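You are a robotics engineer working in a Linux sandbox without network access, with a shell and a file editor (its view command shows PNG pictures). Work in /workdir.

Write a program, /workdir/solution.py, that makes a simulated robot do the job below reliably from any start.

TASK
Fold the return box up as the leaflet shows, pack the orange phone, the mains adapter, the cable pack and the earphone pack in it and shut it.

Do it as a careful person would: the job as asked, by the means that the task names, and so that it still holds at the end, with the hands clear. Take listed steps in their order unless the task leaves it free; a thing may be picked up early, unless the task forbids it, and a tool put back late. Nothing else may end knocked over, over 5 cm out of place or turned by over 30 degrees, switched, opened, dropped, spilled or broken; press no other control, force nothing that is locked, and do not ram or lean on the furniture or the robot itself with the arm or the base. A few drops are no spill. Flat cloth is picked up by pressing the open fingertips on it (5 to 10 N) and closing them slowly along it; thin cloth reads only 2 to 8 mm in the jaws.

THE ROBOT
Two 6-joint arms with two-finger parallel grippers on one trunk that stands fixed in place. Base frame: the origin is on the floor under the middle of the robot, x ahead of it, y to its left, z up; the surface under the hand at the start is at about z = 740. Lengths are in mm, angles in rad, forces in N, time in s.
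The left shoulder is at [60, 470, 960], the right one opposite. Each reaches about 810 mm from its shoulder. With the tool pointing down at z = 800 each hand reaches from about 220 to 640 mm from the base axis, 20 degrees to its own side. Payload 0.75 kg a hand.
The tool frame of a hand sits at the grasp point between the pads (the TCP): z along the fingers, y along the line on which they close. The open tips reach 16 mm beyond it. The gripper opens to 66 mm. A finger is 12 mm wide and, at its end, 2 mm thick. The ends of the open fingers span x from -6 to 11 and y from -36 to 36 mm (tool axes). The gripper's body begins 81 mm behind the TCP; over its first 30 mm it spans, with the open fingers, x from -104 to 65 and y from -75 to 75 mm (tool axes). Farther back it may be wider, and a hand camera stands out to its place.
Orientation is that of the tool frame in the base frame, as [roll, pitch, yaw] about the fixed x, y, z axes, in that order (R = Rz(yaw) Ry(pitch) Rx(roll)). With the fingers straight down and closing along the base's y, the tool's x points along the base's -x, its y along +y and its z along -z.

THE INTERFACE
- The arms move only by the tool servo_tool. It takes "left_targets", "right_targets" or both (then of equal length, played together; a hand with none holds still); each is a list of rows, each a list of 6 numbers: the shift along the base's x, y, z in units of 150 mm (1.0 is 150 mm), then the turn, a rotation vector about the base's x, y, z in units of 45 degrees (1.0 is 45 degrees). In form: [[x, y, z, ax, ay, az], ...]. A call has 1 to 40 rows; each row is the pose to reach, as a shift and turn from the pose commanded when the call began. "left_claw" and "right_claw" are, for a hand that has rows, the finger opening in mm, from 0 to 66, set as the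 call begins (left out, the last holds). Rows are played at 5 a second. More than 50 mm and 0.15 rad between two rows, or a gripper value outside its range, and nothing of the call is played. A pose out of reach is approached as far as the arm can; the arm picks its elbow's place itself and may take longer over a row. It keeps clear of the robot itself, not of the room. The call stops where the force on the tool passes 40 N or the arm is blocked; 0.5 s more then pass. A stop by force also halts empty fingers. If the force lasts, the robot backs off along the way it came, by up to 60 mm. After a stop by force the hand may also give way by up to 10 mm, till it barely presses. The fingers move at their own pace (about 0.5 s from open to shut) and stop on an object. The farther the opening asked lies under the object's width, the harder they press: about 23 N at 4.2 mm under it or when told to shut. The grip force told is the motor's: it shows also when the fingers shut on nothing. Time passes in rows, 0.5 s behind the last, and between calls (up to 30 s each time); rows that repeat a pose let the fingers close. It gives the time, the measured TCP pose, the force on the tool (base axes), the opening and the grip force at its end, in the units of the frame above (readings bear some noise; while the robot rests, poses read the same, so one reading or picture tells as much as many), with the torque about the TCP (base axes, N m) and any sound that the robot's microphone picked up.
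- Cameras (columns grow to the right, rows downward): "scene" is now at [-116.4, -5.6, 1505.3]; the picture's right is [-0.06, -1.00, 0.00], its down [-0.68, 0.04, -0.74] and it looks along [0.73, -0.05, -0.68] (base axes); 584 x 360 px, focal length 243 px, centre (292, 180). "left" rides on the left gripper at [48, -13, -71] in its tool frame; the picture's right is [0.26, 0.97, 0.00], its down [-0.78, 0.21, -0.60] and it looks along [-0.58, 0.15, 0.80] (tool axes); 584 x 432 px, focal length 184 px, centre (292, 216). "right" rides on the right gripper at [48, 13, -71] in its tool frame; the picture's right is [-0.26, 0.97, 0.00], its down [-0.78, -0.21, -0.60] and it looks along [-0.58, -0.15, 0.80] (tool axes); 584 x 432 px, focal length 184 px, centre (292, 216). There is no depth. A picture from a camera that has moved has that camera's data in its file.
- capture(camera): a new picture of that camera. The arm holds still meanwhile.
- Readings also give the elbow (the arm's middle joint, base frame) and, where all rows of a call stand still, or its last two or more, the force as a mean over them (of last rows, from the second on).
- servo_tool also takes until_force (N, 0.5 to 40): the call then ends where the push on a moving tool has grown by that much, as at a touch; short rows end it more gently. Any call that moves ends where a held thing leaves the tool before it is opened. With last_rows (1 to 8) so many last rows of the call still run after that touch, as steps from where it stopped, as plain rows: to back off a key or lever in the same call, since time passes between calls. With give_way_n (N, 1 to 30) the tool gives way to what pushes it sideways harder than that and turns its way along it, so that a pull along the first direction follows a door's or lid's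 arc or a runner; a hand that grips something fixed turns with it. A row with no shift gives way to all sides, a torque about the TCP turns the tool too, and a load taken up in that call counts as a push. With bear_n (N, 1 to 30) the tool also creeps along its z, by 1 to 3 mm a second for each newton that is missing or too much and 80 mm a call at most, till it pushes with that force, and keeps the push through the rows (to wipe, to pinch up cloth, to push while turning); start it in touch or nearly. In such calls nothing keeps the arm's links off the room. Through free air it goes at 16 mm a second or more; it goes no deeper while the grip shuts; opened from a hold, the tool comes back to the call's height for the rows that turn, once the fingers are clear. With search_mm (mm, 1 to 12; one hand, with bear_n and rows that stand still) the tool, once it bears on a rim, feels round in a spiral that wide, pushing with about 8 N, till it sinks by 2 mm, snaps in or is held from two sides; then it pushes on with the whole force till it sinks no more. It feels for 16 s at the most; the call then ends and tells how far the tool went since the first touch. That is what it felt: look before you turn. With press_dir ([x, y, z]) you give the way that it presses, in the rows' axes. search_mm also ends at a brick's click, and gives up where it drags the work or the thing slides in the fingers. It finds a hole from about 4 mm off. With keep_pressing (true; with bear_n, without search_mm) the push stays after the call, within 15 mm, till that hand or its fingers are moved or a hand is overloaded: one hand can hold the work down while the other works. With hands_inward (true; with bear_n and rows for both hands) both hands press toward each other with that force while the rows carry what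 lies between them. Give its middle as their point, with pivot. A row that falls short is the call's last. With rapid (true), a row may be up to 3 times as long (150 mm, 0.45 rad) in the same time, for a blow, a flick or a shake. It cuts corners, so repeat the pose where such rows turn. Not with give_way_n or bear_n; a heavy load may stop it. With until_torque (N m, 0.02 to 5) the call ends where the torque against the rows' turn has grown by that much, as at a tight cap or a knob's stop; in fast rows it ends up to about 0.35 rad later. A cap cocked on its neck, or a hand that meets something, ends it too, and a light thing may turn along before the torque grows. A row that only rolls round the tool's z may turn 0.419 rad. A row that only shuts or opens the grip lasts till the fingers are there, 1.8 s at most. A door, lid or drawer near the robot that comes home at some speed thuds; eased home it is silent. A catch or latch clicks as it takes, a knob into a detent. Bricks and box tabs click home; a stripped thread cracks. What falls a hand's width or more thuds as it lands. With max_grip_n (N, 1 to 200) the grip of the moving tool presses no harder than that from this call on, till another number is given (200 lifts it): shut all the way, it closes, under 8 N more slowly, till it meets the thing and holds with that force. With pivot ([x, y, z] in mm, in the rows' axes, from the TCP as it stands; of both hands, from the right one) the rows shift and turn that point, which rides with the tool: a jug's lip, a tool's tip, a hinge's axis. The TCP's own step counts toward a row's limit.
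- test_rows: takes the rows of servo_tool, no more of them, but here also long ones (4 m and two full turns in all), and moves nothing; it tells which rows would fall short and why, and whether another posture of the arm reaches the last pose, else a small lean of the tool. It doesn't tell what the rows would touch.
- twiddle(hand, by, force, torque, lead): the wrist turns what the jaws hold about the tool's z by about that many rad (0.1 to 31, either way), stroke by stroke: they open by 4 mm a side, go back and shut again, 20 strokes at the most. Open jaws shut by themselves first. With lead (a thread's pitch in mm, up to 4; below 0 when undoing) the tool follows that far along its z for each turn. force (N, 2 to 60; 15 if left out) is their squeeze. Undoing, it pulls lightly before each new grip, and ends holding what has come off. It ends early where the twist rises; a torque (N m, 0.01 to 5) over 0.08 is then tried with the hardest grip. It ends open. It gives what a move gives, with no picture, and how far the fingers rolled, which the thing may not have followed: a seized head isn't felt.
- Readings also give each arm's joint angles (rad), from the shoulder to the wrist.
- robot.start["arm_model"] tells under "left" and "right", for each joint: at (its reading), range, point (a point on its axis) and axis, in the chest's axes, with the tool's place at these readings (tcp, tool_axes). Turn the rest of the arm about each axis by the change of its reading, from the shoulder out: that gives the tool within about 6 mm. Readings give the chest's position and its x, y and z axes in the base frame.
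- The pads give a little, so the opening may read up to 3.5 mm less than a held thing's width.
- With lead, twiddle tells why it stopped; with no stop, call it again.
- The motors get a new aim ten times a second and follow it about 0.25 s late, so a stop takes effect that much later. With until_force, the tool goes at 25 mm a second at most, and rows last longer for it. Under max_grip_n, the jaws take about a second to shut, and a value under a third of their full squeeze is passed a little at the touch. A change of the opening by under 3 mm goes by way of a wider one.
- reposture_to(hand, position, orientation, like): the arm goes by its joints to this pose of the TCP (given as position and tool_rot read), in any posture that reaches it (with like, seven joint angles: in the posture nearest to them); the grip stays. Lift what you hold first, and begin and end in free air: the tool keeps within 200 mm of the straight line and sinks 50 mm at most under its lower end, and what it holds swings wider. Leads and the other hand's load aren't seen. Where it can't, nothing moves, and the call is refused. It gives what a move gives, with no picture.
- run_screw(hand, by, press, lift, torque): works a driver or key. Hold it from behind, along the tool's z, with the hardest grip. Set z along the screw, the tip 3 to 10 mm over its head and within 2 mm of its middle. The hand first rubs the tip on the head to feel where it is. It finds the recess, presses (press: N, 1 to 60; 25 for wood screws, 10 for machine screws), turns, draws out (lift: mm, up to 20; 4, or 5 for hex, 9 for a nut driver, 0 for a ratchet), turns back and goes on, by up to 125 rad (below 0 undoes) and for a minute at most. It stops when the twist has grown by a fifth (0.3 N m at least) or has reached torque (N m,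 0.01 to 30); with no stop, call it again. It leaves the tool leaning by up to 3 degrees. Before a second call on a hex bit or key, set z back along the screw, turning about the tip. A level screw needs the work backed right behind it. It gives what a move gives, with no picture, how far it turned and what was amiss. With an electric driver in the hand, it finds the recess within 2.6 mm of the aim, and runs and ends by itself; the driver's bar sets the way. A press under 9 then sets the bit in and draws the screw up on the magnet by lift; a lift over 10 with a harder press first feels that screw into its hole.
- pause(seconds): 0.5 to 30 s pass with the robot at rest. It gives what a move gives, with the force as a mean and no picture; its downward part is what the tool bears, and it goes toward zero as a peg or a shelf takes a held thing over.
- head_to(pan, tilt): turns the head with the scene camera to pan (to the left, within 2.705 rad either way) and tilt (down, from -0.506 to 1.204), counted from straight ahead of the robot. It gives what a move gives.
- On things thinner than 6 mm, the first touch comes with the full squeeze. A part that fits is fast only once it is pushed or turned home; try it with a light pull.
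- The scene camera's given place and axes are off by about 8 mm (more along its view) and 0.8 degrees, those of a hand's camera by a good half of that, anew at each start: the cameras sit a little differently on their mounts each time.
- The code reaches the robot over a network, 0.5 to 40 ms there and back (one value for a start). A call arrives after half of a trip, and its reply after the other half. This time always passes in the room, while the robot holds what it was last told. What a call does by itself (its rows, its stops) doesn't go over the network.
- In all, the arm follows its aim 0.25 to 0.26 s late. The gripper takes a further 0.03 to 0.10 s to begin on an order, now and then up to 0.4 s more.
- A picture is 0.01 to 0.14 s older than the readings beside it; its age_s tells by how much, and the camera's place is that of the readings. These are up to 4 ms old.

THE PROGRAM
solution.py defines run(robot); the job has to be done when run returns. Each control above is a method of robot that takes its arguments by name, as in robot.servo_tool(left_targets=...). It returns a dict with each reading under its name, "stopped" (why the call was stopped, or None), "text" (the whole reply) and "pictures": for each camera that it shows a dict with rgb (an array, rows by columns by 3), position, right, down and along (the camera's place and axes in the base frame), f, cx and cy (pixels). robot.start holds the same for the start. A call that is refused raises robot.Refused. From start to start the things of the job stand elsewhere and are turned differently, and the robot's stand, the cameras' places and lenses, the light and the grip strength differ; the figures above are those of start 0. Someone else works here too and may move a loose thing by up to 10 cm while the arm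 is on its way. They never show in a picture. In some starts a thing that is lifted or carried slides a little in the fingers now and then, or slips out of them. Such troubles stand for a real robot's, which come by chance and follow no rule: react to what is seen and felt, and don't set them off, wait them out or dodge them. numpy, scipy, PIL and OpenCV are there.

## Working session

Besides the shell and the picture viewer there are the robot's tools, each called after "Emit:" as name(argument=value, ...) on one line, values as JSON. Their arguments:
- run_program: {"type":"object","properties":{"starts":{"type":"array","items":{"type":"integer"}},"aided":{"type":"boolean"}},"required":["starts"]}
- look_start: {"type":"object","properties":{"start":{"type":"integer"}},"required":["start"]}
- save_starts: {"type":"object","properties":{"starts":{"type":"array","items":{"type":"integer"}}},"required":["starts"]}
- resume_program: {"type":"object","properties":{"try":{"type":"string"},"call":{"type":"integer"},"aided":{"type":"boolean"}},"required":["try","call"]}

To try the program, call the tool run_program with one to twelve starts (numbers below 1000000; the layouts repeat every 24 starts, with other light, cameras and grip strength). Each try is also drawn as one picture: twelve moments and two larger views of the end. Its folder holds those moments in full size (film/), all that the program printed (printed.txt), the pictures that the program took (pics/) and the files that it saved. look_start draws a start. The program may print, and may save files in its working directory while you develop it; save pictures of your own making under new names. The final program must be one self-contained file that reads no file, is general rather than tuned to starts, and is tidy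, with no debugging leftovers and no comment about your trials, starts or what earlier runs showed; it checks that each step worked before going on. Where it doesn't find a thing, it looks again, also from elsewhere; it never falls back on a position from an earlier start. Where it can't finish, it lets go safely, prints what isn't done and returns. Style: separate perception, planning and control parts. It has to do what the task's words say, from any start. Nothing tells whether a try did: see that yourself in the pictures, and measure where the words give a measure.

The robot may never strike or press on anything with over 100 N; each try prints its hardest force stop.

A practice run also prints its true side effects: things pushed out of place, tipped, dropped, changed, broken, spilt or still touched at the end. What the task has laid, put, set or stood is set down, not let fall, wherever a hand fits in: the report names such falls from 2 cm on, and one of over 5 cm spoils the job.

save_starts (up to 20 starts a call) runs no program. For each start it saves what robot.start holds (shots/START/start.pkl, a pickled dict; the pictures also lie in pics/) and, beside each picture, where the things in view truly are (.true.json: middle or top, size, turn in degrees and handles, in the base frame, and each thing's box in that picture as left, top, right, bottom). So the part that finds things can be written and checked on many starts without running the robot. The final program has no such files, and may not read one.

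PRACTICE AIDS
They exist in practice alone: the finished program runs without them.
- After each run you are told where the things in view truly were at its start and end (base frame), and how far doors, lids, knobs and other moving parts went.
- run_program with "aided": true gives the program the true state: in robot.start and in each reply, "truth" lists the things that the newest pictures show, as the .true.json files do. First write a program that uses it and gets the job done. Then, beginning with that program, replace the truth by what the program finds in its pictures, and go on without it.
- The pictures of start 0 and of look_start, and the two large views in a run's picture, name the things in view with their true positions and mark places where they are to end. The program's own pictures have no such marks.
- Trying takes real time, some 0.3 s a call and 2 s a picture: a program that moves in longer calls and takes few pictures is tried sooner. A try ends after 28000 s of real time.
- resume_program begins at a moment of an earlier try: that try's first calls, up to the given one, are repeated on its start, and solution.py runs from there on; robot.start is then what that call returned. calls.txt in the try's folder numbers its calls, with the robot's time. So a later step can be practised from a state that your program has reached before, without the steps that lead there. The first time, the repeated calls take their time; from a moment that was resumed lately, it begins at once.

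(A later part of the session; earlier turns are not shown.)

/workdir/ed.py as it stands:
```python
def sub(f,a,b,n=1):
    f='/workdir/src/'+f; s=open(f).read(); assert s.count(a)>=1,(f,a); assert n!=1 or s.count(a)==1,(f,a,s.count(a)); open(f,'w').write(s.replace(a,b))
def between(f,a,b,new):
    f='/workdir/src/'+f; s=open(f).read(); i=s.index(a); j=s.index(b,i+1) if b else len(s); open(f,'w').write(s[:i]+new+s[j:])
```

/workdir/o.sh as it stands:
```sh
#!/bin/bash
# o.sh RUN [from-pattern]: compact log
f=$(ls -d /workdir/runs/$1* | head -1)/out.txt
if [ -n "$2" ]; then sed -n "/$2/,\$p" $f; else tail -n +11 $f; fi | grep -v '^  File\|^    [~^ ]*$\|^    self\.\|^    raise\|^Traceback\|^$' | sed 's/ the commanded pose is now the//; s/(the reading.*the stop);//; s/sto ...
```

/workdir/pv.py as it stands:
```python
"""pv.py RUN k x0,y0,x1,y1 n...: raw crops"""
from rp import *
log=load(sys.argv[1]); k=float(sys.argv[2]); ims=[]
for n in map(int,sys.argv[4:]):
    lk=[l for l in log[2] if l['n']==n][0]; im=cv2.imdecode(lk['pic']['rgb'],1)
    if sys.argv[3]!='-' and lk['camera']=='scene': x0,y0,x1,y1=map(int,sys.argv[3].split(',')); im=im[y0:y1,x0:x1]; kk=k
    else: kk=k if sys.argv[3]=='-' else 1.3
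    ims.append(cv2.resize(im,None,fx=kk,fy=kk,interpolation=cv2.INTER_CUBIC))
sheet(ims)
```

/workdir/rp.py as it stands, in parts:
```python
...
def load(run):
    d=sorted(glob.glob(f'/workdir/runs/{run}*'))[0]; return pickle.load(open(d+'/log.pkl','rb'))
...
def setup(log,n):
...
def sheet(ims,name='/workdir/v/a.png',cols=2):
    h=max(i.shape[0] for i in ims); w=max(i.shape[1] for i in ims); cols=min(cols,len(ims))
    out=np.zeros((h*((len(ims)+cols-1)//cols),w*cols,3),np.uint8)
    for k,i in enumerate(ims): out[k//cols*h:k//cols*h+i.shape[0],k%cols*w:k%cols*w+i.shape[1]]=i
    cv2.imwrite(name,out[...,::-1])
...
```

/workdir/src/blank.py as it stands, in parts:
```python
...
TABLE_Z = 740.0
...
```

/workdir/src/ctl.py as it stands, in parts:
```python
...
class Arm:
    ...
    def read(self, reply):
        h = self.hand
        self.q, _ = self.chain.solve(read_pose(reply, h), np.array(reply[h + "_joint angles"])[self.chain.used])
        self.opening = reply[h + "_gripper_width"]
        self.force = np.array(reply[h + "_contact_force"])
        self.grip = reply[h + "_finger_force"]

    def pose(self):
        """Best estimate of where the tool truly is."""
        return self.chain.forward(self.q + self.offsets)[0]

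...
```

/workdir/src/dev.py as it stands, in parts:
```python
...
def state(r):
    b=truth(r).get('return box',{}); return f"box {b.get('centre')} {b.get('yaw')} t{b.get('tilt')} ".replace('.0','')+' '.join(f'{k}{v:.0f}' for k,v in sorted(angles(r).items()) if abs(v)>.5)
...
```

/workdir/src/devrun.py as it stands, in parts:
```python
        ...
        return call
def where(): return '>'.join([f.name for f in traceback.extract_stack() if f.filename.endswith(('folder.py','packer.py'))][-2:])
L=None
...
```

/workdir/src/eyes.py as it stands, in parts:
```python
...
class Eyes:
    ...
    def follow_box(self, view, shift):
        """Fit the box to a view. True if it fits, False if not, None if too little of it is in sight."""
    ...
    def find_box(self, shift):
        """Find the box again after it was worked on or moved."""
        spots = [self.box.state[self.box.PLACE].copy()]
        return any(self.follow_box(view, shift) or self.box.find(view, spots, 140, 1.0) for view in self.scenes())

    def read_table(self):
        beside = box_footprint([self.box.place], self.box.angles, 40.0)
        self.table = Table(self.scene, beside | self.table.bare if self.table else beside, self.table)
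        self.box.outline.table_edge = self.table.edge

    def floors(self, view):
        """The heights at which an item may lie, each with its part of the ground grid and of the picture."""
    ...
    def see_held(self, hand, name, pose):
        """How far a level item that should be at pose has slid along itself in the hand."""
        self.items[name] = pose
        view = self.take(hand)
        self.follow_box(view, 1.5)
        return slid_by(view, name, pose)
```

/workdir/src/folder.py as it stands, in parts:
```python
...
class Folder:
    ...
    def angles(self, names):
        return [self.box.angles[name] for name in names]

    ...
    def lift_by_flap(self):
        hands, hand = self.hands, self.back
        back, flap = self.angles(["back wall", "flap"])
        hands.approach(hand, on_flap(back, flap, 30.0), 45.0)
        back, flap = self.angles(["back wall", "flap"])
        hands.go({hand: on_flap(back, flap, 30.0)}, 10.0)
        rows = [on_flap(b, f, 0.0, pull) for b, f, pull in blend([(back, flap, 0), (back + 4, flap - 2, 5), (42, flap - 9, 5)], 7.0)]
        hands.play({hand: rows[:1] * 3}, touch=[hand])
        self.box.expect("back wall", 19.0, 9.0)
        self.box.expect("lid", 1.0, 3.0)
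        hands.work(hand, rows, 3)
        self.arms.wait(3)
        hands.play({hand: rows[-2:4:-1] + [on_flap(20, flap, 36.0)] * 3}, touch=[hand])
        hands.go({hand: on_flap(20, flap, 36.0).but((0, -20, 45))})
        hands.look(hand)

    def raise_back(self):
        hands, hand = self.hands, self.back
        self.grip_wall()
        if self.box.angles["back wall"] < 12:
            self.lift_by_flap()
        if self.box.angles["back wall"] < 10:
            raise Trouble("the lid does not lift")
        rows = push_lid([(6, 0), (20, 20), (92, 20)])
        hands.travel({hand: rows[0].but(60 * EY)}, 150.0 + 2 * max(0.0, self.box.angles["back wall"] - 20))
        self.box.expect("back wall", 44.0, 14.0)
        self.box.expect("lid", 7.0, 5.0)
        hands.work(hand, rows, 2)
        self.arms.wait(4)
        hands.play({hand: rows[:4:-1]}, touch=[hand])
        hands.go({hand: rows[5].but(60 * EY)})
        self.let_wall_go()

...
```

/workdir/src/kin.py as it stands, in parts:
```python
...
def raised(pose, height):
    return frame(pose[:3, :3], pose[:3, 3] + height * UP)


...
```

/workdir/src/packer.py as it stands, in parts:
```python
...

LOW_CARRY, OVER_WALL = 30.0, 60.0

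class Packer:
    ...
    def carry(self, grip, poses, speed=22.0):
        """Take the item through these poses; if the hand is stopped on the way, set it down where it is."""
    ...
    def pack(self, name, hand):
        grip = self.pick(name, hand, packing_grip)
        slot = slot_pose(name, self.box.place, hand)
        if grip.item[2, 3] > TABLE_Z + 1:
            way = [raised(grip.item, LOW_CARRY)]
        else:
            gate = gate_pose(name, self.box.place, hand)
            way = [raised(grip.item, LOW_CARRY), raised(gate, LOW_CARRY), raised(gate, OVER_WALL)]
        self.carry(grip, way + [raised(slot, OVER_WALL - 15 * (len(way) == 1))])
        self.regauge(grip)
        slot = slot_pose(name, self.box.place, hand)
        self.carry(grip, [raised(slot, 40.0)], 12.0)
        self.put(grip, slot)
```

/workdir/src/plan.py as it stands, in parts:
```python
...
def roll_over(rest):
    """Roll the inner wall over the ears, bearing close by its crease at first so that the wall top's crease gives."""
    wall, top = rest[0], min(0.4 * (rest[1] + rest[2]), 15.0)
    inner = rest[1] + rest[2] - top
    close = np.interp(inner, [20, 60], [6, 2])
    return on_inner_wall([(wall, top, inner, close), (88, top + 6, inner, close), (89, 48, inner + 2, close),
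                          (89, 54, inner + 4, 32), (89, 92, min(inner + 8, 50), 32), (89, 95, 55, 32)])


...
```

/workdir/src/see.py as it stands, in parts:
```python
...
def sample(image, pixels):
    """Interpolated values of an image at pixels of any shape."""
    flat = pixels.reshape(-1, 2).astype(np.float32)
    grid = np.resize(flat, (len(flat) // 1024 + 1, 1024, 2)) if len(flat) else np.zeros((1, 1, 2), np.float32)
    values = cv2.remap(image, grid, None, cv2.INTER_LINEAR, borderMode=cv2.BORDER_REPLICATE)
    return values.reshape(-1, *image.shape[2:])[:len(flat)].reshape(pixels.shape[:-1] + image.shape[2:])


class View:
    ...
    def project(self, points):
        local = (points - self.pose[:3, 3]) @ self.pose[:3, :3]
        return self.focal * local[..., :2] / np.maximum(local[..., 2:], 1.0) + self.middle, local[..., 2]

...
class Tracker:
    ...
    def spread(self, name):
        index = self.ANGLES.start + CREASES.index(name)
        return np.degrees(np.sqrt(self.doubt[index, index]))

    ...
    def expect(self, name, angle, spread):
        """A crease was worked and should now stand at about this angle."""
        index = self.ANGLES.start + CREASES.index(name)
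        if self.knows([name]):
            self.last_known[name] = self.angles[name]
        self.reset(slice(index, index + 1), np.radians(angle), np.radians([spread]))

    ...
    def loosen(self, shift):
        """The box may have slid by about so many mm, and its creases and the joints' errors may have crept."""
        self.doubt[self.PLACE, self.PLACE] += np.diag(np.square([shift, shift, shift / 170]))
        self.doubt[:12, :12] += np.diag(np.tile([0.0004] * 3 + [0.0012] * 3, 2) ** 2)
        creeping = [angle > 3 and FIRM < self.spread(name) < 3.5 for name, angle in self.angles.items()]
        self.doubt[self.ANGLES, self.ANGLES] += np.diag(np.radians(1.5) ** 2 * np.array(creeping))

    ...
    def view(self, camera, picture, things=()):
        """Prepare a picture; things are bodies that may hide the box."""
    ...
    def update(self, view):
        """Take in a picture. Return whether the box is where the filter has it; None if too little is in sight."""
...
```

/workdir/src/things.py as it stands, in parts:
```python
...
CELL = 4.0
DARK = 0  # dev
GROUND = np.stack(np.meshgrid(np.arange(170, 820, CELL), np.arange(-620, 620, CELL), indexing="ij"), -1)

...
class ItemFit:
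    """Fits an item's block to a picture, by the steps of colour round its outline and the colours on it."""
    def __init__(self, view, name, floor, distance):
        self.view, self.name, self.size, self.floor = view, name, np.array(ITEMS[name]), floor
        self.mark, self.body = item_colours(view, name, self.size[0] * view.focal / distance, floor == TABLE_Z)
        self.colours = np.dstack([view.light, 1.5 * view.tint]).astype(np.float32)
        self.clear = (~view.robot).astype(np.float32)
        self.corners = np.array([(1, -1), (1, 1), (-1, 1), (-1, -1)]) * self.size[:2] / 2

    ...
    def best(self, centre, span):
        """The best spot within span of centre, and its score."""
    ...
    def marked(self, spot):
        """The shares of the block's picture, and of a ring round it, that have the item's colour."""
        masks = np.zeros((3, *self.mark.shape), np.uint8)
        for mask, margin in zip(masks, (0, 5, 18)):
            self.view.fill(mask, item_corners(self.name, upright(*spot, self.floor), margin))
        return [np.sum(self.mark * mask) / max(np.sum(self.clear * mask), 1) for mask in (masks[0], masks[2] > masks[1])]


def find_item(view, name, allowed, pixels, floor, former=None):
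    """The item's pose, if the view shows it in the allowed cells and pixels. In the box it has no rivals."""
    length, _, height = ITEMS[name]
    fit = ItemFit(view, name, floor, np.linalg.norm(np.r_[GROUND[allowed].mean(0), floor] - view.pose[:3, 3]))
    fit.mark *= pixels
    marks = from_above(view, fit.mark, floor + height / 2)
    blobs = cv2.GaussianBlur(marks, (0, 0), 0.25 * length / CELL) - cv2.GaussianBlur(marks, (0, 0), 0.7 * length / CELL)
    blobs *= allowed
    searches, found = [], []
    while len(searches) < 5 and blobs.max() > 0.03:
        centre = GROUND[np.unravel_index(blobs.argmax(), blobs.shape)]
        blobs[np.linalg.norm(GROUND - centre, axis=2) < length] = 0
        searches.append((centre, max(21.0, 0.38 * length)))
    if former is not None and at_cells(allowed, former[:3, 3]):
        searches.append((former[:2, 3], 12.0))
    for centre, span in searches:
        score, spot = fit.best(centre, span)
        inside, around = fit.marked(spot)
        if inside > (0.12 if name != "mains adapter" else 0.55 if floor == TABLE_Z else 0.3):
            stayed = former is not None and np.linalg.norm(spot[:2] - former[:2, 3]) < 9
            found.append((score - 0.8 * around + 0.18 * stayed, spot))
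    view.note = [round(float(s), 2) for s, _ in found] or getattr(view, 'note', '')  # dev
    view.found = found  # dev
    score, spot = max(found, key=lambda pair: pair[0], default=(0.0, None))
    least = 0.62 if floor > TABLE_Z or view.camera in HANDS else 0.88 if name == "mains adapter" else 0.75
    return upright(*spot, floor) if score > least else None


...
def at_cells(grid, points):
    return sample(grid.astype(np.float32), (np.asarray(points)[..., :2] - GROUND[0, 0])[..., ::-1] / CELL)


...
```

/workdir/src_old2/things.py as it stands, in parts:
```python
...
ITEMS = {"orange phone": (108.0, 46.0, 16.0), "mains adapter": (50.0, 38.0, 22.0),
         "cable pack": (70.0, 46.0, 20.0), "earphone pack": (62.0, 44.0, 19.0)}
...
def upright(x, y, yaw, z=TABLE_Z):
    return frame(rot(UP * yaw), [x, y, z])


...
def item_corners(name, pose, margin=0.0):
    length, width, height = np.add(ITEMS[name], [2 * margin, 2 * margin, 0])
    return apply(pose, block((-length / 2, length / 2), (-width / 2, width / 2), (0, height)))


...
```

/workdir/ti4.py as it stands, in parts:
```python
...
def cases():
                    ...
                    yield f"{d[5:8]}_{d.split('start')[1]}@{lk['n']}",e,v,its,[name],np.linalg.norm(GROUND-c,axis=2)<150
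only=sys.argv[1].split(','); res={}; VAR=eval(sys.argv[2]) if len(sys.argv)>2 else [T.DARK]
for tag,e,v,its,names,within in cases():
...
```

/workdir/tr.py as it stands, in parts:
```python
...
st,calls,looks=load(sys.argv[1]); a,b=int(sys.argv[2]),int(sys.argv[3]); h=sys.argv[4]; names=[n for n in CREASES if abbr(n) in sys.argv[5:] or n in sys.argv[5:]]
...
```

View /workdir/v/a.png

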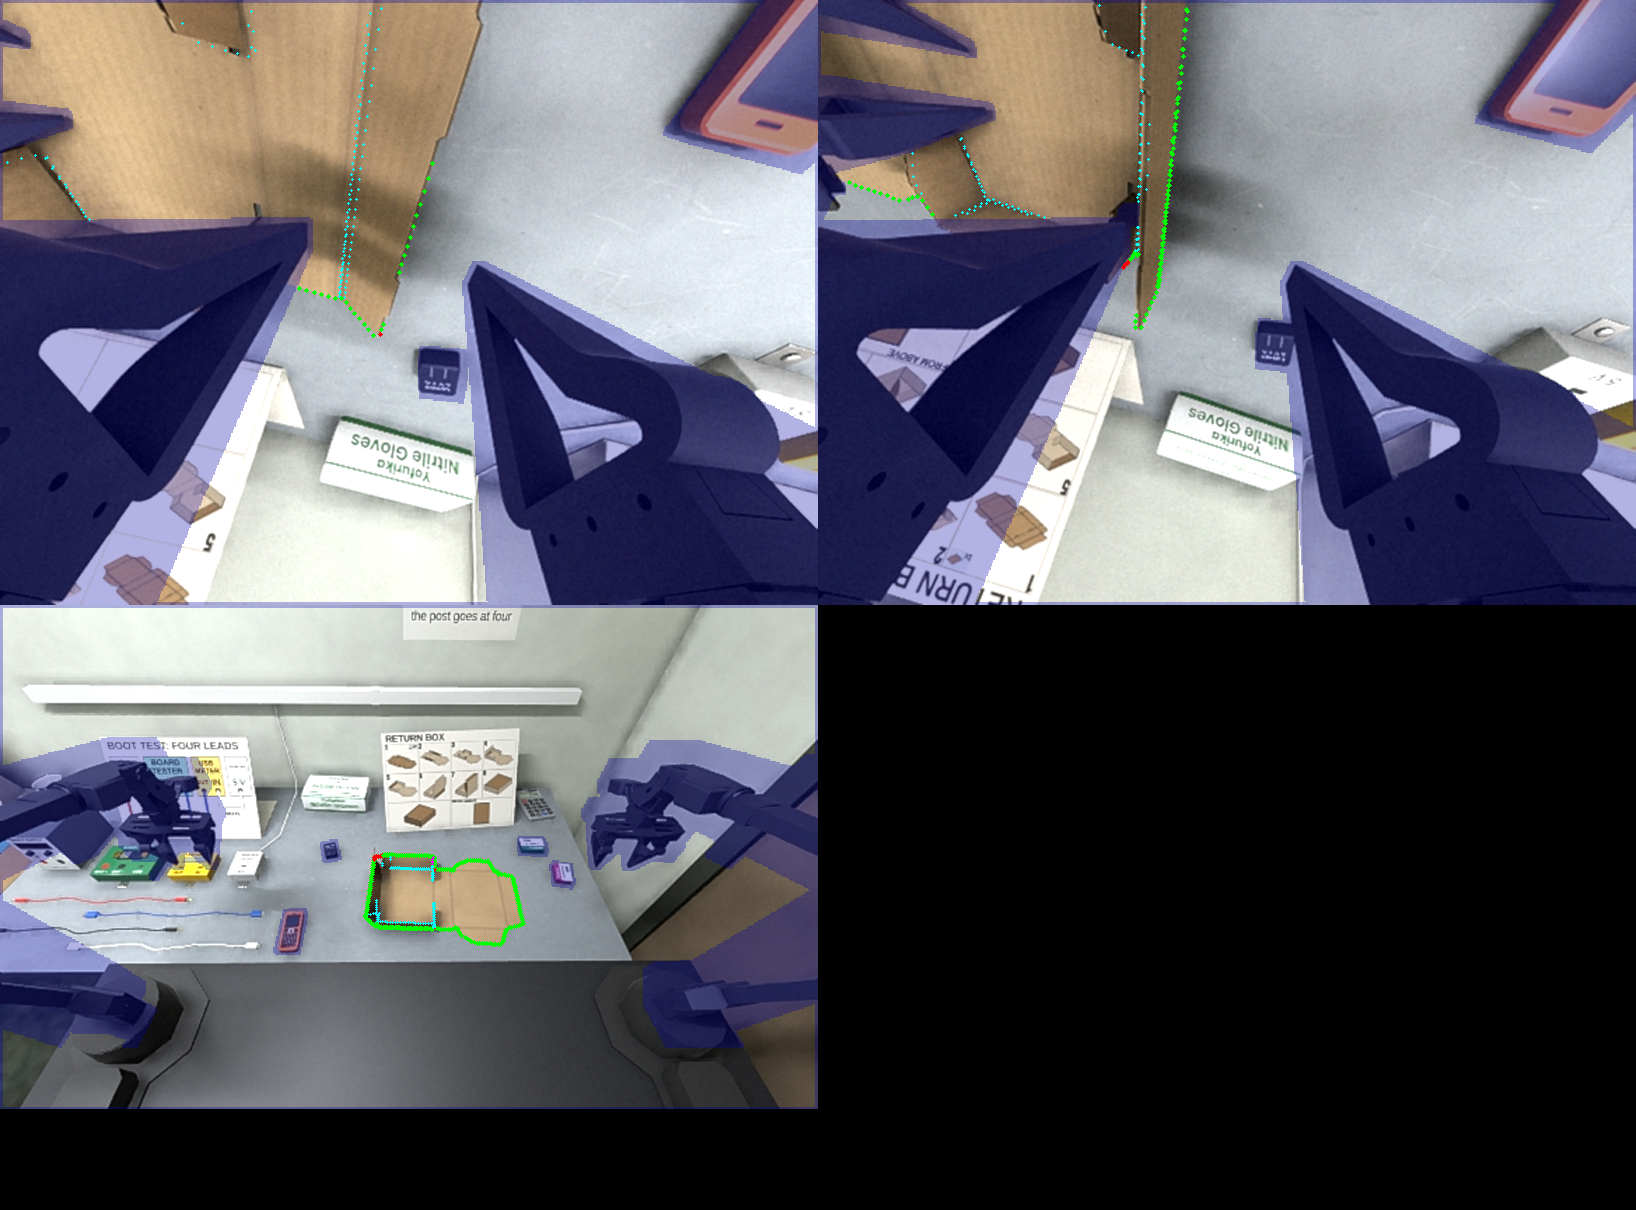

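```bash
cd /workdir && cat > t9.py <<'E'
from rp import *
for run in ['080_start111','080_start100','080_start117','083_start123','083_start127']:
    log=load(run); k=[i for i,l in enumerate(log[2]) if l['where'].endswith('fold_front')]
    for i in k[1:3]:
        sc,hd=log[2][i-1],log[2][i]; out=[]
        for lk in (sc,hd):
            e,v,lk=setup(log,lk['n']); b=e.box
            if out: b.state[b.ANGLES]=st[b.ANGLES]; b.doubt[b.ANGLES,:]=0; b.doubt[:,b.ANGLES]=0; b.doubt[b.ANGLES,b.ANGLES]=db[b.ANGLES,b.ANGLES]
            else:
                for n,a,s in zip(FRONT,(55,42,50),(20,5.9,28)): b.expect(n,a,s)
            b.loosen(4); r=b.update(v); st,db=b.state.copy(),b.doubt.copy()
            out.append(f"{lk['n']}{v.camera[0]} {r} "+' '.join(f"{lk['true'].angles[n]:.0f}:{b.angles[n]:.0f}~{b.spread(n):.0f}" for n in FRONT))
        print(run,*out,sep=' | ')
E
python t9.py; python tr.py 083_start130 632 645 right BW | cut -c1-100; python pv.py 083_start130 1 0,0,584,432 628 637 645 >/dev/null
```

```text
080_start111 | 361s True 90:87~1 70:47~5 108:50~28 | 374r True 90:87~1 70:48~5 108:50~28
080_start111 | 408s True 54:51~1 48:41~6 70:50~28 | 421r True 54:52~2 48:42~5 70:50~28
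080_start100 | 344s True 48:49~1 46:47~4 64:64~3 | 358l True 48:49~1 46:45~3 64:65~3
080_start100 | 405s True 47:48~1 46:48~4 66:64~3 | 417l True 47:48~1 46:46~3 66:66~3
080_start117 | 382s True 53:54~1 52:48~4 62:64~4 | 396l True 52:52~1 52:45~3 62:65~3
080_start117 | 443s True 53:54~1 51:48~4 63:63~4 | 457l True 53:53~1 51:44~3 63:65~3
083_start123 | 382s True 59:55~20 22:42~6 21:50~28 | 394l True 58:57~2 22:36~3 21:8~3
083_start123 | 435s True 59:56~1 21:39~4 61:51~3 | 447l True 59:57~1 21:33~3 61:53~3
083_start127 | 399s True 90:101~1 79:39~6 100:50~28 | 413l True 90:100~1 79:36~6 100:50~28
633 move 410,129,34 344,129,33 w66 F -1,2,5 42  b378,6
634 move 411,129,3 345,129,3 w66 F -2,1,5 42  b378,6
635 pick 399,128,2 357,129,3 w42 F 2,-3,6 42  b378,6
636 move 149,24,68 149,-18,67 w42 F 21,-8,0 40  b448,164
638 move -17,52,46 -18,10,46 w42 F -5,3,3 40  b450,168
639 move -19,54,26 -19,12,26 w42 F -3,2,10 40  b451,170
640 move -17,54,12 -17,12,11 w42 F 3,-0,9 40  b451,171
641 put -14,56,3 -15,6,3 w50 F 6,-1,3 40  b451,171
642 move -15,56,66 -16,6,65 w50 F 1,-1,-6 40  b451,171
643  -15,56,99 -15,6,99 w50 F 3,-2,-7 40  b451,171
644  467,59,227 402,44,227 w66 F -4,8,0 40  b451,171
```

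View /workdir/v/a.png

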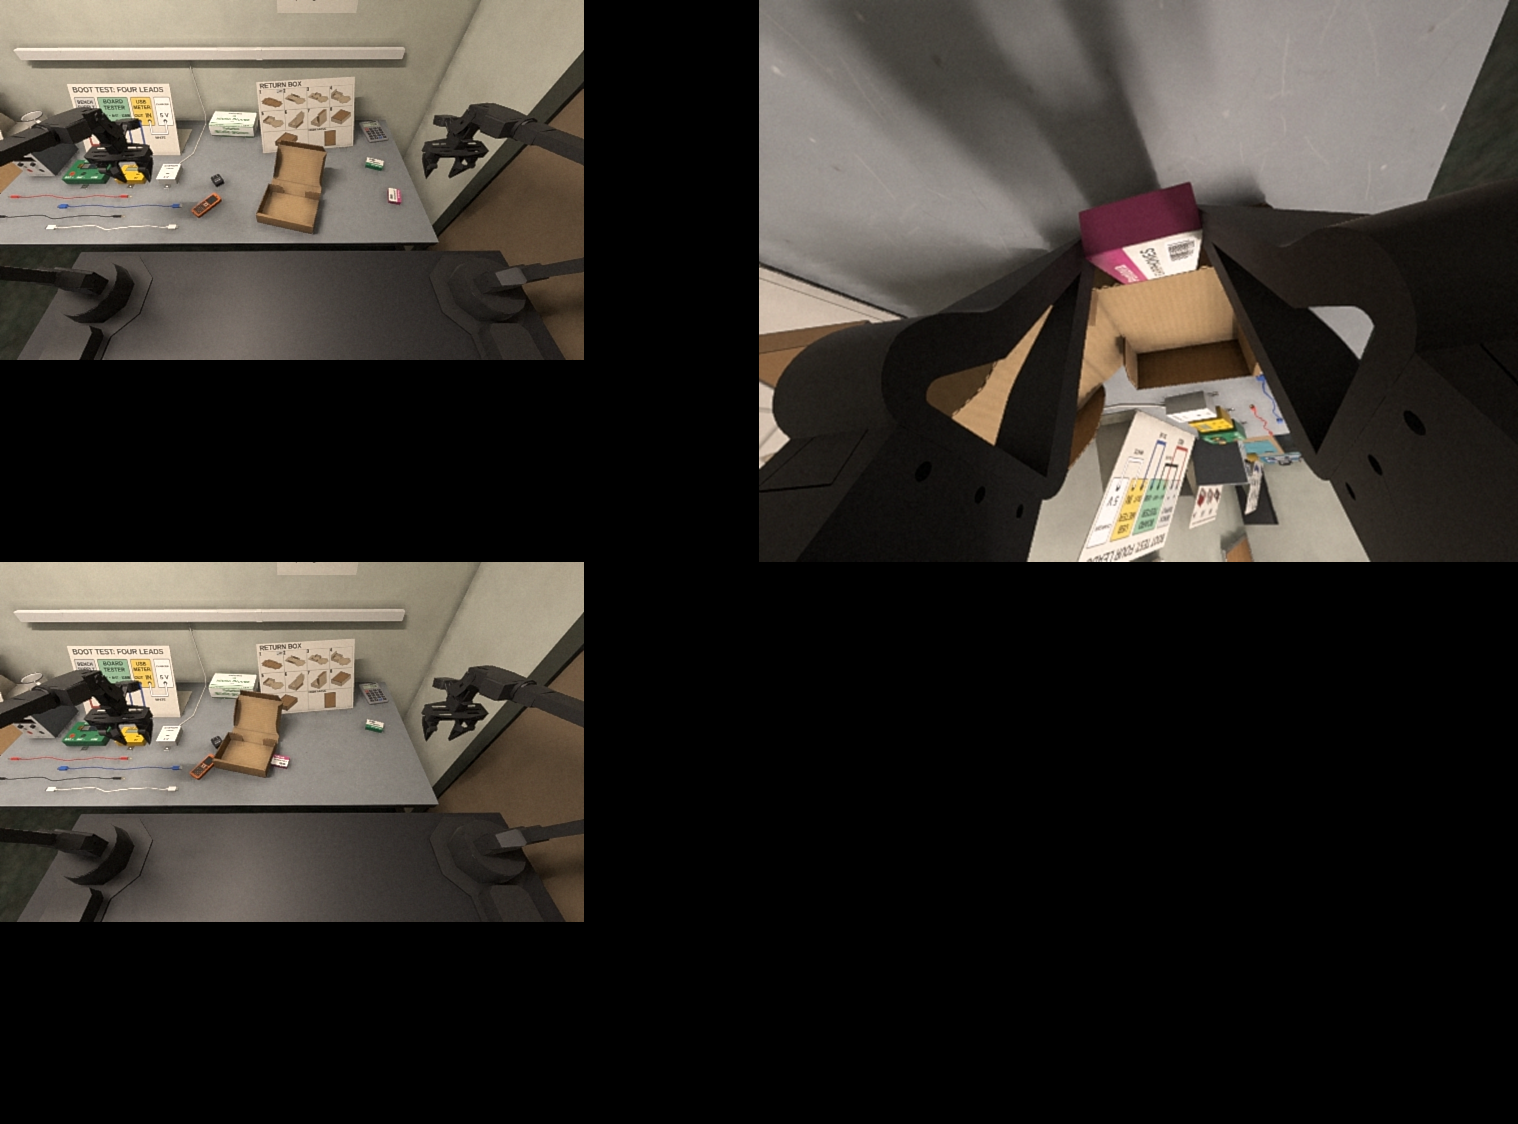

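```bash
cd /workdir && cat > t10.py <<'E'
from rp import *
from layout import *
import things as T
log=load('083_start130')
e,v,lk=setup(log,27); e.box.loosen(3); e.box.update(v); e.scene=v; e.read_table(); tb=e.table
e,v,lk=setup(log,646); e.box.loosen(3); e.box.update(v); e.scene=v; e.table=tb; e.read_table(); e.items={}
for name in ('earphone pack','mains adapter'):
    t=lk['true'].items[name]; floor,cells,pixels=e.floors(v)[0]
    print(name,t['centre'],at_cells(cells,np.array(t['centre'])),T.find_item(v,name,cells,pixels,floor),v.found)
    fit=ItemFit(v,name,floor,np.linalg.norm(np.r_[GROUND[cells].mean(0),floor]-v.pose[:3,3])); s,spot=fit.best(np.array(t['centre'][:2]),21.); print(s,spot,fit.marked(spot))
im=np.dstack([fit.mark*255,pixels*90,v.robot*200]).astype('u1')
sheet([cv2.resize(x[100:260,150:400],None,fx=3,fy=3,interpolation=0) for x in (v.rgb.astype('u1'),im)],cols=2)
E
python t10.py; for r in 126 130 127; do ./o.sh 083_start$r "== crease_lid" | sed -n 1,14p; done
```

```text
earphone pack [423.0, 40.0, 749.0] 1.0 None []
1.1205279 [428.91  34.47   1.34] [np.float32(0.09740869), np.float32(0.0)]
mains adapter [521.0, 300.0, 751.0] 1.0 None []
1.0038116 [523.72 292.88   0.52] [np.float32(0.4283101), np.float32(0.00034910336)]
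== crease_lid call 583 clock 850 [397 136 182.0] FW90? WT82 IW97 flap69 NS89 NFE90? NBE89 nw101 FS89 FFE90? FBE89? fw101?
- slide the box @583
  586l 78/0.83 e4,-7,-0.2 grip_wall
  593s 353/0.90 e5,-6,-0.6 
- raise the back wall @593
  596l 77/0.84 e3,-7,-0.5 grip_wall
  601r 82/0.91 e1,-6,-0.5 WT83:84 lift_by_flap
  612r 60/0.97 e0,-8,-0.3 BW-0?:10 flap63:65 lift_by_flap
  !! raise the back wall: the lid does not lift
  620s 351/0.88 e1,-7,-0.7 BW9:8 
- raise the back wall @620
  623l 79/0.81 e1,-7,-0.6 grip_wall
  627r 92/0.87 e1,-6,-0.7 lift_by_flap
  637r 74/0.97 e-0,-8,-0.4 flap59:61 lift_by_flap
== crease_lid call 520 clock 784 [402 135 182.6] FW90? WT80 IW99 flap68 NS89 NFE90? NBE88? nw101 FS89 FFE90? FBE91? fw100?
- slide the box @520
  523l 78/0.82 e-0,-5,-0.8 grip_wall
  530s 355/0.89 e-0,-4,-0.9 fw100:107 
- raise the back wall @530
  533l 80/0.80 e-1,-4,-0.9 grip_wall
  538r 55/0.91 e-1,-5,-0.8 WT81:84 lift_by_flap
  549r 38/0.92 e-2,-8,-0.7 BW0?:9 flap61:63 fw100:103 lift_by_flap
  !! raise the back wall: the lid does not lift
  557s 353/0.86 e-2,-5,-1.2 BW9:8 
- raise the back wall @557
  560l 76/0.78 e-3,-5,-0.9 grip_wall
  564r 90/0.87 e-3,-6,-0.9 lift_by_flap
  574r 64/0.81 e-2,-5,-1.1 flap64:62 lift_by_flap
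== crease_lid call 593 clock 859 [403 125 182.1] FW90? WT83 IW96 flap63 NS89 NFE90? NBE89? nw101 FS89 FFE90? FBE90? fw99?
- slide the box @593
  596l 87/0.85 e-6,2,-0.0 grip_wall
  603s 354/0.92 e-4,3,-0.2 
- raise the back wall @603
  606l 88/0.81 e-4,2,-0.1 grip_wall
  611r 77/0.95 e-5,3,-0.4 lift_by_flap
  622r 107/0.80 e-5,2,-0.3 BW0?:8 lift_by_flap
  !! raise the back wall: the lid does not lift
  630s 355/0.90 e-4,3,-0.5 BW8:7 
- raise the back wall @630
  633l 86/0.83 e-4,3,-0.3 grip_wall
  637r 120/0.88 e-5,2,-0.2 lift_by_flap
  647r 101/0.83 e-6,1,-0.2 BW8?:12 flap58:60 lift_by_flap
```

View /workdir/v/a.png

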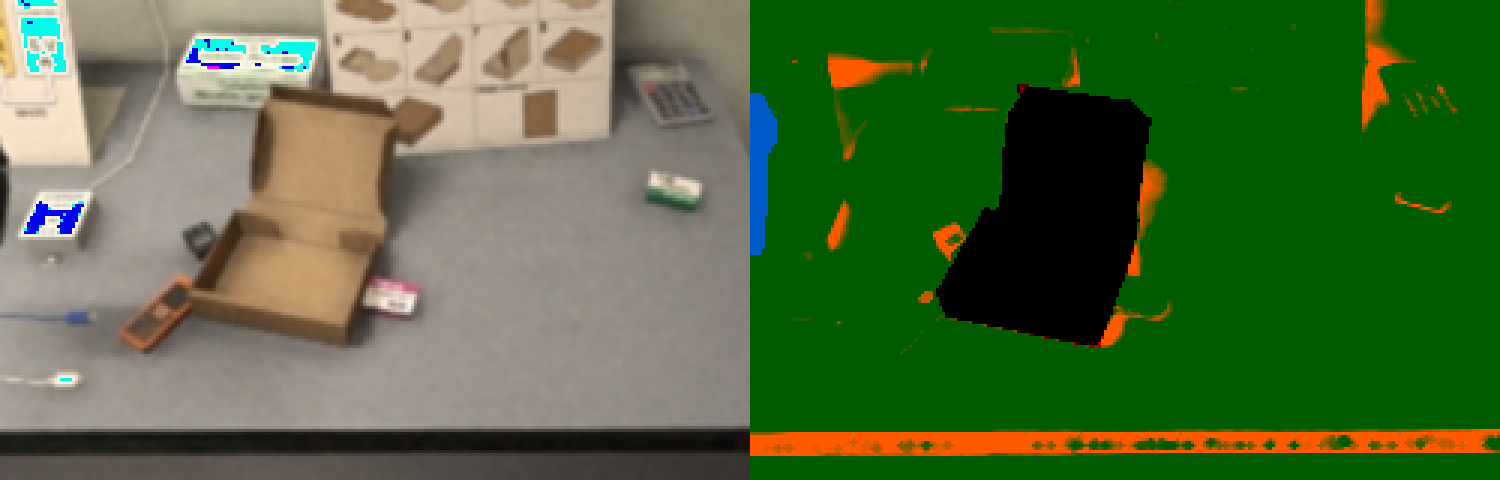

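```bash
cd /workdir && python tr.py 083_start126 601 611 right BW lid flap; python tr.py 083_start126 627 636 right BW lid flap;  echo; python tr.py 083_start128 500 560 right BW lid flap | grep lift_by; grep -h "lift_by_flap" runs/08[03]*/out.txt | grep -o "BW[^ ]*" | tr '\n' ' '
```

```text
602 lift_by_fl 4,282,6 4,254,18 w30 F 2,3,5 -0/-0/69  b374,7
603 lift_by_fl 4,267,12 w2 F 4,2,0 -0/0/68  b374,7
604 lift_by_fl 4,266,26 w2 F 1,-4,-7 -0/1/65  b373,4
605 lift_by_fl 3,256,79 w2 F 2,1,-7 -0/8/62  b373,6
606 lift_by_fl 1,232,131 w2 F 7,10,-2 -0/12/58  b374,11
607 lift_by_fl 0,222,144 w2 F 8,10,-1 -0/12/57  b374,13
608 lift_by_fl -0,222,144 w2 F 5,9,-0 -0/12/57  b375,13
609 lift_by_fl 3,256,80 w2 F -5,-4,2 -0/2/63  b374,7
610 lift_by_fl 2,267,79 1,231,81 w36 F 8,6,0 -0/-0/63  b374,6
611 lift_by_fl 3,248,123 2,212,125 w36 F 0,1,-8 -0/-0/63  b374,6
628 lift_by_fl 3,277,43 3,248,51 w30 F -4,-0,4 9/-1/63  b374,6
629 lift_by_fl 3,265,46 w2 F -5,-0,4 9/-1/65  b375,6
630 lift_by_fl 3,263,59 w2 F 2,-3,-9 9/-0/63  b374,6
631 lift_by_fl 2,247,104 w2 F 1,1,-8 9/4/58  b375,8
632 lift_by_fl -0,223,143 w2 F 8,9,-2 9/10/54  b375,12
633 lift_by_fl 0,222,144 w2 F 6,9,-1 9/10/54  b375,12
634 lift_by_fl 1,248,104 w2 F -10,-8,-4 9/5/59  b375,9
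635 lift_by_fl 2,269,77 2,234,81 w36 F -2,-2,5 9/-1/59  b375,6
636 lift_by_fl 1,249,122 1,214,126 w36 F 1,1,-8 9/-1/59  b375,6

543 lift_by_fl 5,282,77 4,255,90 w30 F 6,2,3 0/0/68  b384,-0
544 lift_by_fl 4,282,53 3,255,66 w30 F -1,-0,5 0/0/68  b384,-0
546 lift_by_fl 0,282,8 0,254,19 w30 F 7,3,4 0/0/68  b385,-0
547 lift_by_fl 0,267,14 w2 F 0,1,-1 0/-0/67  b385,-1
548 lift_by_fl 0,267,28 w2 F -0,-4,-8 0/1/64  b384,-2
549 lift_by_fl -1,256,79 w2 F 1,-1,-8 0/9/61  b384,-0
550 lift_by_fl -2,232,129 w2 F 7,9,-2 0/12/57  b385,4
551 lift_by_fl -3,223,143 w2 F 7,10,-1 0/12/57  b385,6
552 lift_by_fl -2,222,143 w2 F 6,8,-0 0/12/57  b386,6
553 lift_by_fl -1,255,82 w2 F -2,-3,2 0/3/62  b384,0
554 lift_by_fl -2,267,78 -2,232,80 w36 F 7,7,0 0/-0/62  b384,-1
555 lift_by_fl -0,247,122 -0,211,124 w36 F 1,1,-7 0/-0/62  b384,-1
BW-0?:10 BW-0?:10 BW-0?:10 BW0?:11 BW-0?:11 BW0?:11 BW-0?:10 BW0?:8 BW8?:12 BW0?:11 BW0?:9 
```

```bash
cd /workdir && python - <<'E'
from ed import *
sub('things.py','''    fit.mark *= pixels
''','''    fit.mark *= pixels
    fit.counted = fit.clear * pixels
    view.raw = []  # dev
''')
sub('things.py','np.sum(self.mark * mask) / max(np.sum(self.clear * mask), 1)','np.sum(self.mark * mask) / max(np.sum(self.counted * mask), 0.6 * mask.sum(), 1)')
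sub('things.py','''        self.clear = (~view.robot).astype(np.float32)
''','''        self.clear = self.counted = (~view.robot).astype(np.float32)
''')
sub('things.py','''        inside, around = fit.marked(spot)
''','''        inside, around = fit.marked(spot)
        view.raw.append((score, inside, around, spot))  # dev
''')
E
cat > ti7.py <<'E'
src=open('ti4.py').read(); exec(src[:src.index('only=sys.argv')])
rows=[]
for tag,e,v,its,names,within in cases():
    for name in names:
      if name not in its: continue
      t=its[name]; inbox=int(t['centre'][2]-ITEMS[name][2]/2>742)
      px=v.project(item_corners(name,upright(*t['centre'][:2],0,740)))[0]
      if sample(v.robot.astype('f4'),px).mean()>.2 or e.box.angles['lid']>30 or t['tilt']>5: continue
      for k,(floor,cells,pixels) in enumerate(e.floors(v)):
        if not (cells&within).any(): continue
        T.find_item(v,name,cells&within,pixels,floor)
        rows.append((tag,name[:3],v.camera=='scene',k,k==inbox,[(s,i,a,np.linalg.norm(p[:2]-t['centre'][:2])) for s,i,a,p in v.raw]))
pickle.dump(rows,open('items.pkl','wb'))
E
time python ti7.py
```

```text
real	5m57.294s
user	7m7.773s
sys	0m29.438s
```

```bash
cd /workdir && python - <<'E'
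from ed import *
sub('folder.py','(42, flap - 9, 5)','(50, flap - 9, 5)')
sub('folder.py','self.box.expect("back wall", 19.0, 9.0)','self.box.expect("back wall", 14.0, 9.0)')
sub('folder.py','if self.box.angles["back wall"] < 12:','if self.box.angles["back wall"] < 9:')
sub('folder.py','if self.box.angles["back wall"] < 10:','if self.box.angles["back wall"] < 7:')
E
python - <<'E'
import pickle,numpy as np,collections
rows=pickle.load(open('/workdir/items.pkl','rb')); G=collections.defaultdict(list); B=collections.defaultdict(list); miss=collections.defaultdict(list)
for tag,nm,scene,k,right,c in rows:
    key=(nm,'scene' if scene else 'hand',k)
    good=[x for x in c if right and x[3]<36]; bad=[x for x in c if x[3]>=36]
    if good: G[key].append((*max(good)[:3],tag))
    elif right: miss[key].append(tag)
    B[key]+=[(*x[:3],tag) for x in bad]
for key in sorted(set(G)|set(B)):
    g,b=G[key],B[key]; print(*key,len(g),'miss',miss[key][:4])
    if g: print('   low inside',*[f'{i:.2f}/{s-.8*a:.2f}({t})' for s,i,a,t in sorted(g,key=lambda x:x[1])[:4]]); print('   low score',*[f'{i:.2f}/{s-.8*a:.2f}({t})' for s,i,a,t in sorted(g,key=lambda x:x[0]-.8*x[2])[:4]])
    lo={'mai':.25}.get(key[0],.04); b=[x for x in b if x[1]>lo]
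    if b: print('   false',*[f'{i:.2f}/{s-.8*a:.2f}({t})' for s,i,a,t in sorted(b,key=lambda x:-x[0]+.8*x[2])[:5]])
E
```

```text
cab hand 0 44 miss []
   low inside 0.23/0.85(083_126@737) 0.25/1.18(083_126@735) 0.27/0.88(076_14@606) 0.27/1.03(075_14@611)
   low score 0.30/0.83(077_14@606) 0.23/0.85(083_126@737) 0.27/0.88(076_14@606) 0.29/0.91(075_14@613)
cab scene 0 121 miss ['075_14@575', '076_14@585', '083_122@681']
   low inside 0.20/0.91(218) 0.22/1.06(16) 0.23/1.12(22) 0.24/1.09(224)
   low score 0.37/0.77(221) 0.20/0.91(218) 0.26/0.92(083_122@653) 0.22/1.06(16)
   false 0.06/0.85(083_122@738) 0.08/0.78(078_115@57) 0.08/0.78(078_115@42) 0.06/0.78(078_115@684) 0.07/0.78(078_115@657)
cab scene 1 55 miss []
   low inside 0.11/1.27(083_121@765) 0.11/1.28(083_121@748) 0.14/1.27(083_128@637) 0.15/1.23(083_128@619)
   low score 0.18/1.13(077_14@634) 0.23/1.16(077_14@678) 0.15/1.18(077_14@668) 0.15/1.20(077_14@651)
ear hand 0 29 miss []
   low inside 0.26/1.14(078_115@44) 0.27/1.16(083_128@44) 0.29/1.24(083_130@630) 0.29/1.14(078_115@46)
   low score 0.37/0.94(083_126@720) 0.34/1.12(080_112@584) 0.31/1.13(083_130@632) 0.29/1.14(078_115@46)
ear hand 1 0 miss []
ear scene 0 112 miss ['075_14@575', '076_14@585', '083_130@645']
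   low inside 0.12/1.09(19) 0.16/1.08(083_121@657) 0.17/1.09(083_130@582) 0.17/1.09(083_121@46)
   low score 0.30/1.07(220) 0.26/1.08(226) 0.16/1.08(083_121@657) 0.18/1.08(083_130@27)
ear scene 1 71 miss []
   low inside 0.10/1.22(083_122@681) 0.11/1.24(083_122@721) 0.11/1.26(083_122@738) 0.11/1.23(083_127@693)
   low score 0.17/1.14(077_14@678) 0.17/1.15(083_122@748) 0.21/1.18(083_125@689) 0.29/1.19(078_115@745)
mai hand 0 69 miss []
   low inside 0.28/0.55(083_127@739) 0.64/0.49(080_105@46) 0.83/0.73(078_105@45) 0.83/0.73(078_105@70)
   low score 0.64/0.49(080_105@46) 0.28/0.55(083_127@739) 0.97/0.56(080_117@46) 0.97/0.59(080_117@57)
   false 0.28/0.86(083_130@31) 0.32/0.84(078_97@31) 0.44/0.79(083_121@33) 0.31/0.77(083_130@29) 0.38/0.77(083_121@35)
mai hand 1 0 miss []
mai scene 0 166 miss []
   low inside 0.36/0.98(083_130@645) 0.54/1.11(078_105@519) 0.56/1.22(083_128@602) 0.56/1.21(083_128@637)
   low score 0.73/0.94(3) 0.36/0.98(083_130@645) 0.54/1.11(078_105@519) 0.58/1.12(080_105@42)
   false 0.58/0.92(083_127@773) 0.52/0.89(083_130@618) 0.58/0.87(083_126@42) 0.52/0.86(223) 0.52/0.85(083_130@27)
mai scene 1 24 miss []
   low inside 0.44/1.01(080_105@781) 0.47/1.10(077_14@668) 0.48/1.03(083_126@794) 0.49/1.05(083_128@675)
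   low score 0.51/1.00(080_112@673) 0.44/1.01(080_105@781) 0.48/1.03(083_126@794) 0.54/1.05(083_121@775)
   false 0.27/0.88(078_115@735) 0.36/0.78(083_130@645) 0.56/0.76(083_130@645) 0.35/0.76(080_105@781) 0.49/0.53(083_130@645)
ora hand 0 46 miss []
   low inside 0.29/1.12(078_112@45) 0.30/1.16(078_112@47) 0.31/1.11(080_112@29) 0.31/1.12(078_112@29)
   low score 0.34/0.75(080_105@741) 0.46/0.94(083_121@718) 0.40/0.95(080_105@739) 0.35/1.00(080_112@618)
   false 0.37/0.59(083_121@720)
ora hand 1 0 miss []
ora scene 0 140 miss []
   low inside 0.29/1.14(075_0@42) 0.29/1.15(075_0@27) 0.29/1.16(074_0@27) 0.29/1.16(074_0@42)
   low score 0.48/1.08(228) 0.31/1.09(083_130@645) 0.29/1.14(075_0@42) 0.29/1.15(075_0@27)
   false 0.05/1.05(083_122@27) 0.06/1.02(083_127@27) 0.05/1.02(083_127@42) 0.05/1.02(083_127@57) 0.09/0.96(080_120@738)
ora scene 1 37 miss ['083_122@748', '083_126@794', '083_127@763', '083_127@773']
   low inside 0.44/0.94(080_112@663) 0.46/0.78(080_112@673) 0.47/0.82(083_121@775) 0.48/0.79(077_14@678)
   low score 0.46/0.78(080_112@673) 0.48/0.79(077_14@678) 0.49/0.81(083_125@689) 0.51/0.82(080_120@748)
   false 0.07/0.99(083_128@619) 0.08/0.98(083_125@641) 0.06/0.98(078_115@701) 0.04/0.97(083_121@731) 0.04/0.96(083_121@716)
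```

```bash
cd /workdir && python - <<'E'
from ed import *
sub('things.py','''        if inside > (0.12 if name != "mains adapter" else 0.55 if floor == TABLE_Z else 0.3):''','''        if inside > LEAST_MARKED[name] * (1.0 if floor == TABLE_Z else 0.6):''')
sub('things.py','''DARK = 0  # dev
''','''LEAST_MARKED = {"orange phone": 0.18, "mains adapter": 0.5, "cable pack": 0.12, "earphone pack": 0.04}
''')
sub('things.py','blobs.max() > 0.03','blobs.max() > 0.02')
sub('packer.py','30.0, 60.0','30.0, 88.0')
sub('packer.py','raised(slot, OVER_WALL - 15 * (len(way) == 1))','raised(slot, OVER_WALL - 35 * (len(way) == 1))')
sub('packer.py','self.carry(grip, [raised(slot, 40.0)], 12.0)','self.carry(grip, [raised(slot, 50.0)], 14.0)')
sub('eyes.py','''        self.follow_box(view, 1.5)
        return slid_by''','''        if not self.follow_box(view, 1.5):
            self.find_box(8.0)
        return slid_by''')
sub('plan.py','close = np.interp(inner, [20, 60], [6, 2])','close = np.interp(inner, [20, 60], [13, 3])')
E
python tr.py 083_start127 383 393 right FW WT IW; python tr.py 083_start127 383 393 left FW WT IW; grep -h "STOP" runs/083_start127/out.txt | grep force;  python - <<'E'
from rp import *
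st,calls,looks=load('083_start127')
for c in calls:
    if c[0]==391: print(c[3]['stopped'])
for run,n in (('083_start122',399),('083_start128',364)):
  st,calls,looks=load(run)
  for c in calls:
    if n-2<=c[0]<=n+1: print(c[0],c[2],np.round(c[3]['left_joint angles'],2).tolist())
E
for r in 127 128; do grep -B4 -A6 "not where" runs/083_start$r/out.txt | cut -c1-120; done
```

```text
383 roll_front -18,43,7 12,43,6 w30 F 1,-5,22 89/87/77 t-54.1,5.5 b421,-1
384 roll_front -18,42,7 12,43,6 w30 F 1,-5,22 89/79/88 t-57.4,5.5 b421,-1
385 roll_front -18,43,7 12,43,6 w30 F -1,-0,2 90/70/106 t-64.5,5.3 b421,-1
386 roll_front -18,43,7 12,43,6 w30 F 2,-4,23 90/70/106 t-64.5,5.3 b421,-1
387 roll_front -18,44,8 12,44,7 w30 F -1,-1,2 90/75/104 t-66.4,4.6 b420,1
388 roll_front -18,44,8 12,44,7 w30 F 3,1,3 90/77/102 t-66.3,4.3 b420,1
389 roll_front -17,43,7 12,44,6 w29 F -0,-7,23 90/79/100 t-66.4,4.1 b419,1
390 roll_front -18,44,7 12,44,6 w30 F -0,-6,21 90/79/101 t-67.5,4.0 b418,2
391 seat_tabs -18,44,7 12,44,7 w30 F -1,-1,3 90/78/102 t-67.4,4.1 b418,2
392  -18,45,7 12,44,7 w30 F 1,0,1 90/78/101 t-66.4,4.2 b418,2
393  -18,44,7 12,44,7 w30 F 0,-1,2 90/79/100 t-66.4,4.2 b418,2
383 roll_front -2,-47,9 -2,-70,9 w23 F -10,15,-7 89/87/77 t-54.1,5.5 b421,-1
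384 roll_front -1,-50,9 -1,-69,10 w19 F -15,21,-8 89/79/88 t-57.4,5.5 b421,-1
385 roll_front -1,-55,10 -2,-72,11 w17 F 7,-7,0 90/70/106 t-64.5,5.3 b421,-1
386 roll_front -1,-57,11 -1,-72,12 w15 F -15,20,-6 90/70/106 t-64.5,5.3 b421,-1
387 roll_front 0,-59,12 -0,-70,12 w11 F 0,0,-0 90/75/104 t-66.4,4.6 b420,1
388 roll_front 1,-58,12 0,-71,12 w13 F 5,-7,0 90/77/102 t-66.3,4.3 b420,1
389 roll_front -2,-58,12 -2,-81,13 w23 F -8,9,-5 90/79/100 t-66.4,4.1 b419,1
390 roll_front -2,-60,14 -2,-71,15 w11 F -0,6,-11 90/79/101 t-67.5,4.0 b418,2
391 seat_tabs -2,-60,15 -2,-69,16 w9 F 3,-4,0 90/78/102 t-67.4,4.1 b418,2
392  -1,-55,15 -2,-74,16 w19 F -0,-1,0 90/78/101 t-66.4,4.2 b418,2
393  -0,-55,55 -1,-74,57 w19 F -2,1,-6 90/79/100 t-66.4,4.2 b418,2
  !391 STOP stopped in row 1 (right hand): the force on the tool passed its limit at 40 N (the reading fold_front>seat_tabs
stopped in row 1 (right hand): the force on the tool passed its limit at 40 N (the readings are from after the stop); the commanded pose is now the measured one
397 fold_front>seat_tabs [0.87, 0.88, 0.0, 1.14, -0.03, 1.15, 0.8]
398 fold_front>seat_tabs [0.87, 0.9, 0.0, 1.16, -0.04, 1.11, 0.81]
399 fold_front>seat_tabs [0.87, 0.9, 0.0, 1.16, -0.04, 1.11, 0.81]
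400 fold_front>seat_tabs [0.84, 0.73, 0.0, 1.27, 0.0, 1.09, 0.76]
362 fold_front>seat_tabs [0.84, 0.97, 0.0, 0.96, -0.02, 1.23, 0.85]
363 fold_front>seat_tabs [0.84, 0.99, 0.0, 0.98, -0.03, 1.19, 0.86]
364 fold_front>seat_tabs [0.84, 0.99, 0.0, 0.98, -0.03, 1.2, 0.86]
365 fold_front>seat_tabs [0.82, 0.8, 0.0, 1.13, 0.02, 1.14, 0.83]
    item mains l [329, 289, 751] t0 e-7,0,-1 [1.07, 1.07]
  739l 0/0.00 none e-2,-1,0.5 pick
    item mains l NOT FOUND 
    item mains l NOT FOUND 
  !! Trouble while trying to pack the mains adapter: the mains adapter is not where it was
  746s 309/0.97 e-3,-1,0.5 
- pack the mains adapter @746
  748l 72/0.89 e-3,0,0.4 flap58?:64 pick
    item mains l [262, 248, 751] t0 e-7,0,-1 [1.09, 1.09]
  750l 14/0.86 none e-3,0,0.4 pick
    item mains l [262, 248, 751] t0 e-7,-1,0 [1.04, 1.04]
    item mains l [317, 285, 751] t0 e-7,-0,1 [1.01, 1.01]
  641l 37/0.89 e-4,-1,0.7 pick
    item mains l NOT FOUND [0.2, 0.14]
    item mains l NOT FOUND [0.36, 0.16, 0.12]
  !! Trouble while trying to pack the mains adapter: the mains adapter is not where it was
  648s 303/0.97 e-6,-2,0.9 
- pack the mains adapter @648
  650l 133/0.98 e-5,-1,0.6 pick
    item mains l [313, 230, 751] t0 e-8,-0,1 [1.04, 1.04]
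  652l 117/0.96 e-5,-1,0.6 pick
    item mains l [313, 230, 751] t0 e-7,-0,1 [0.85, 0.85]
```

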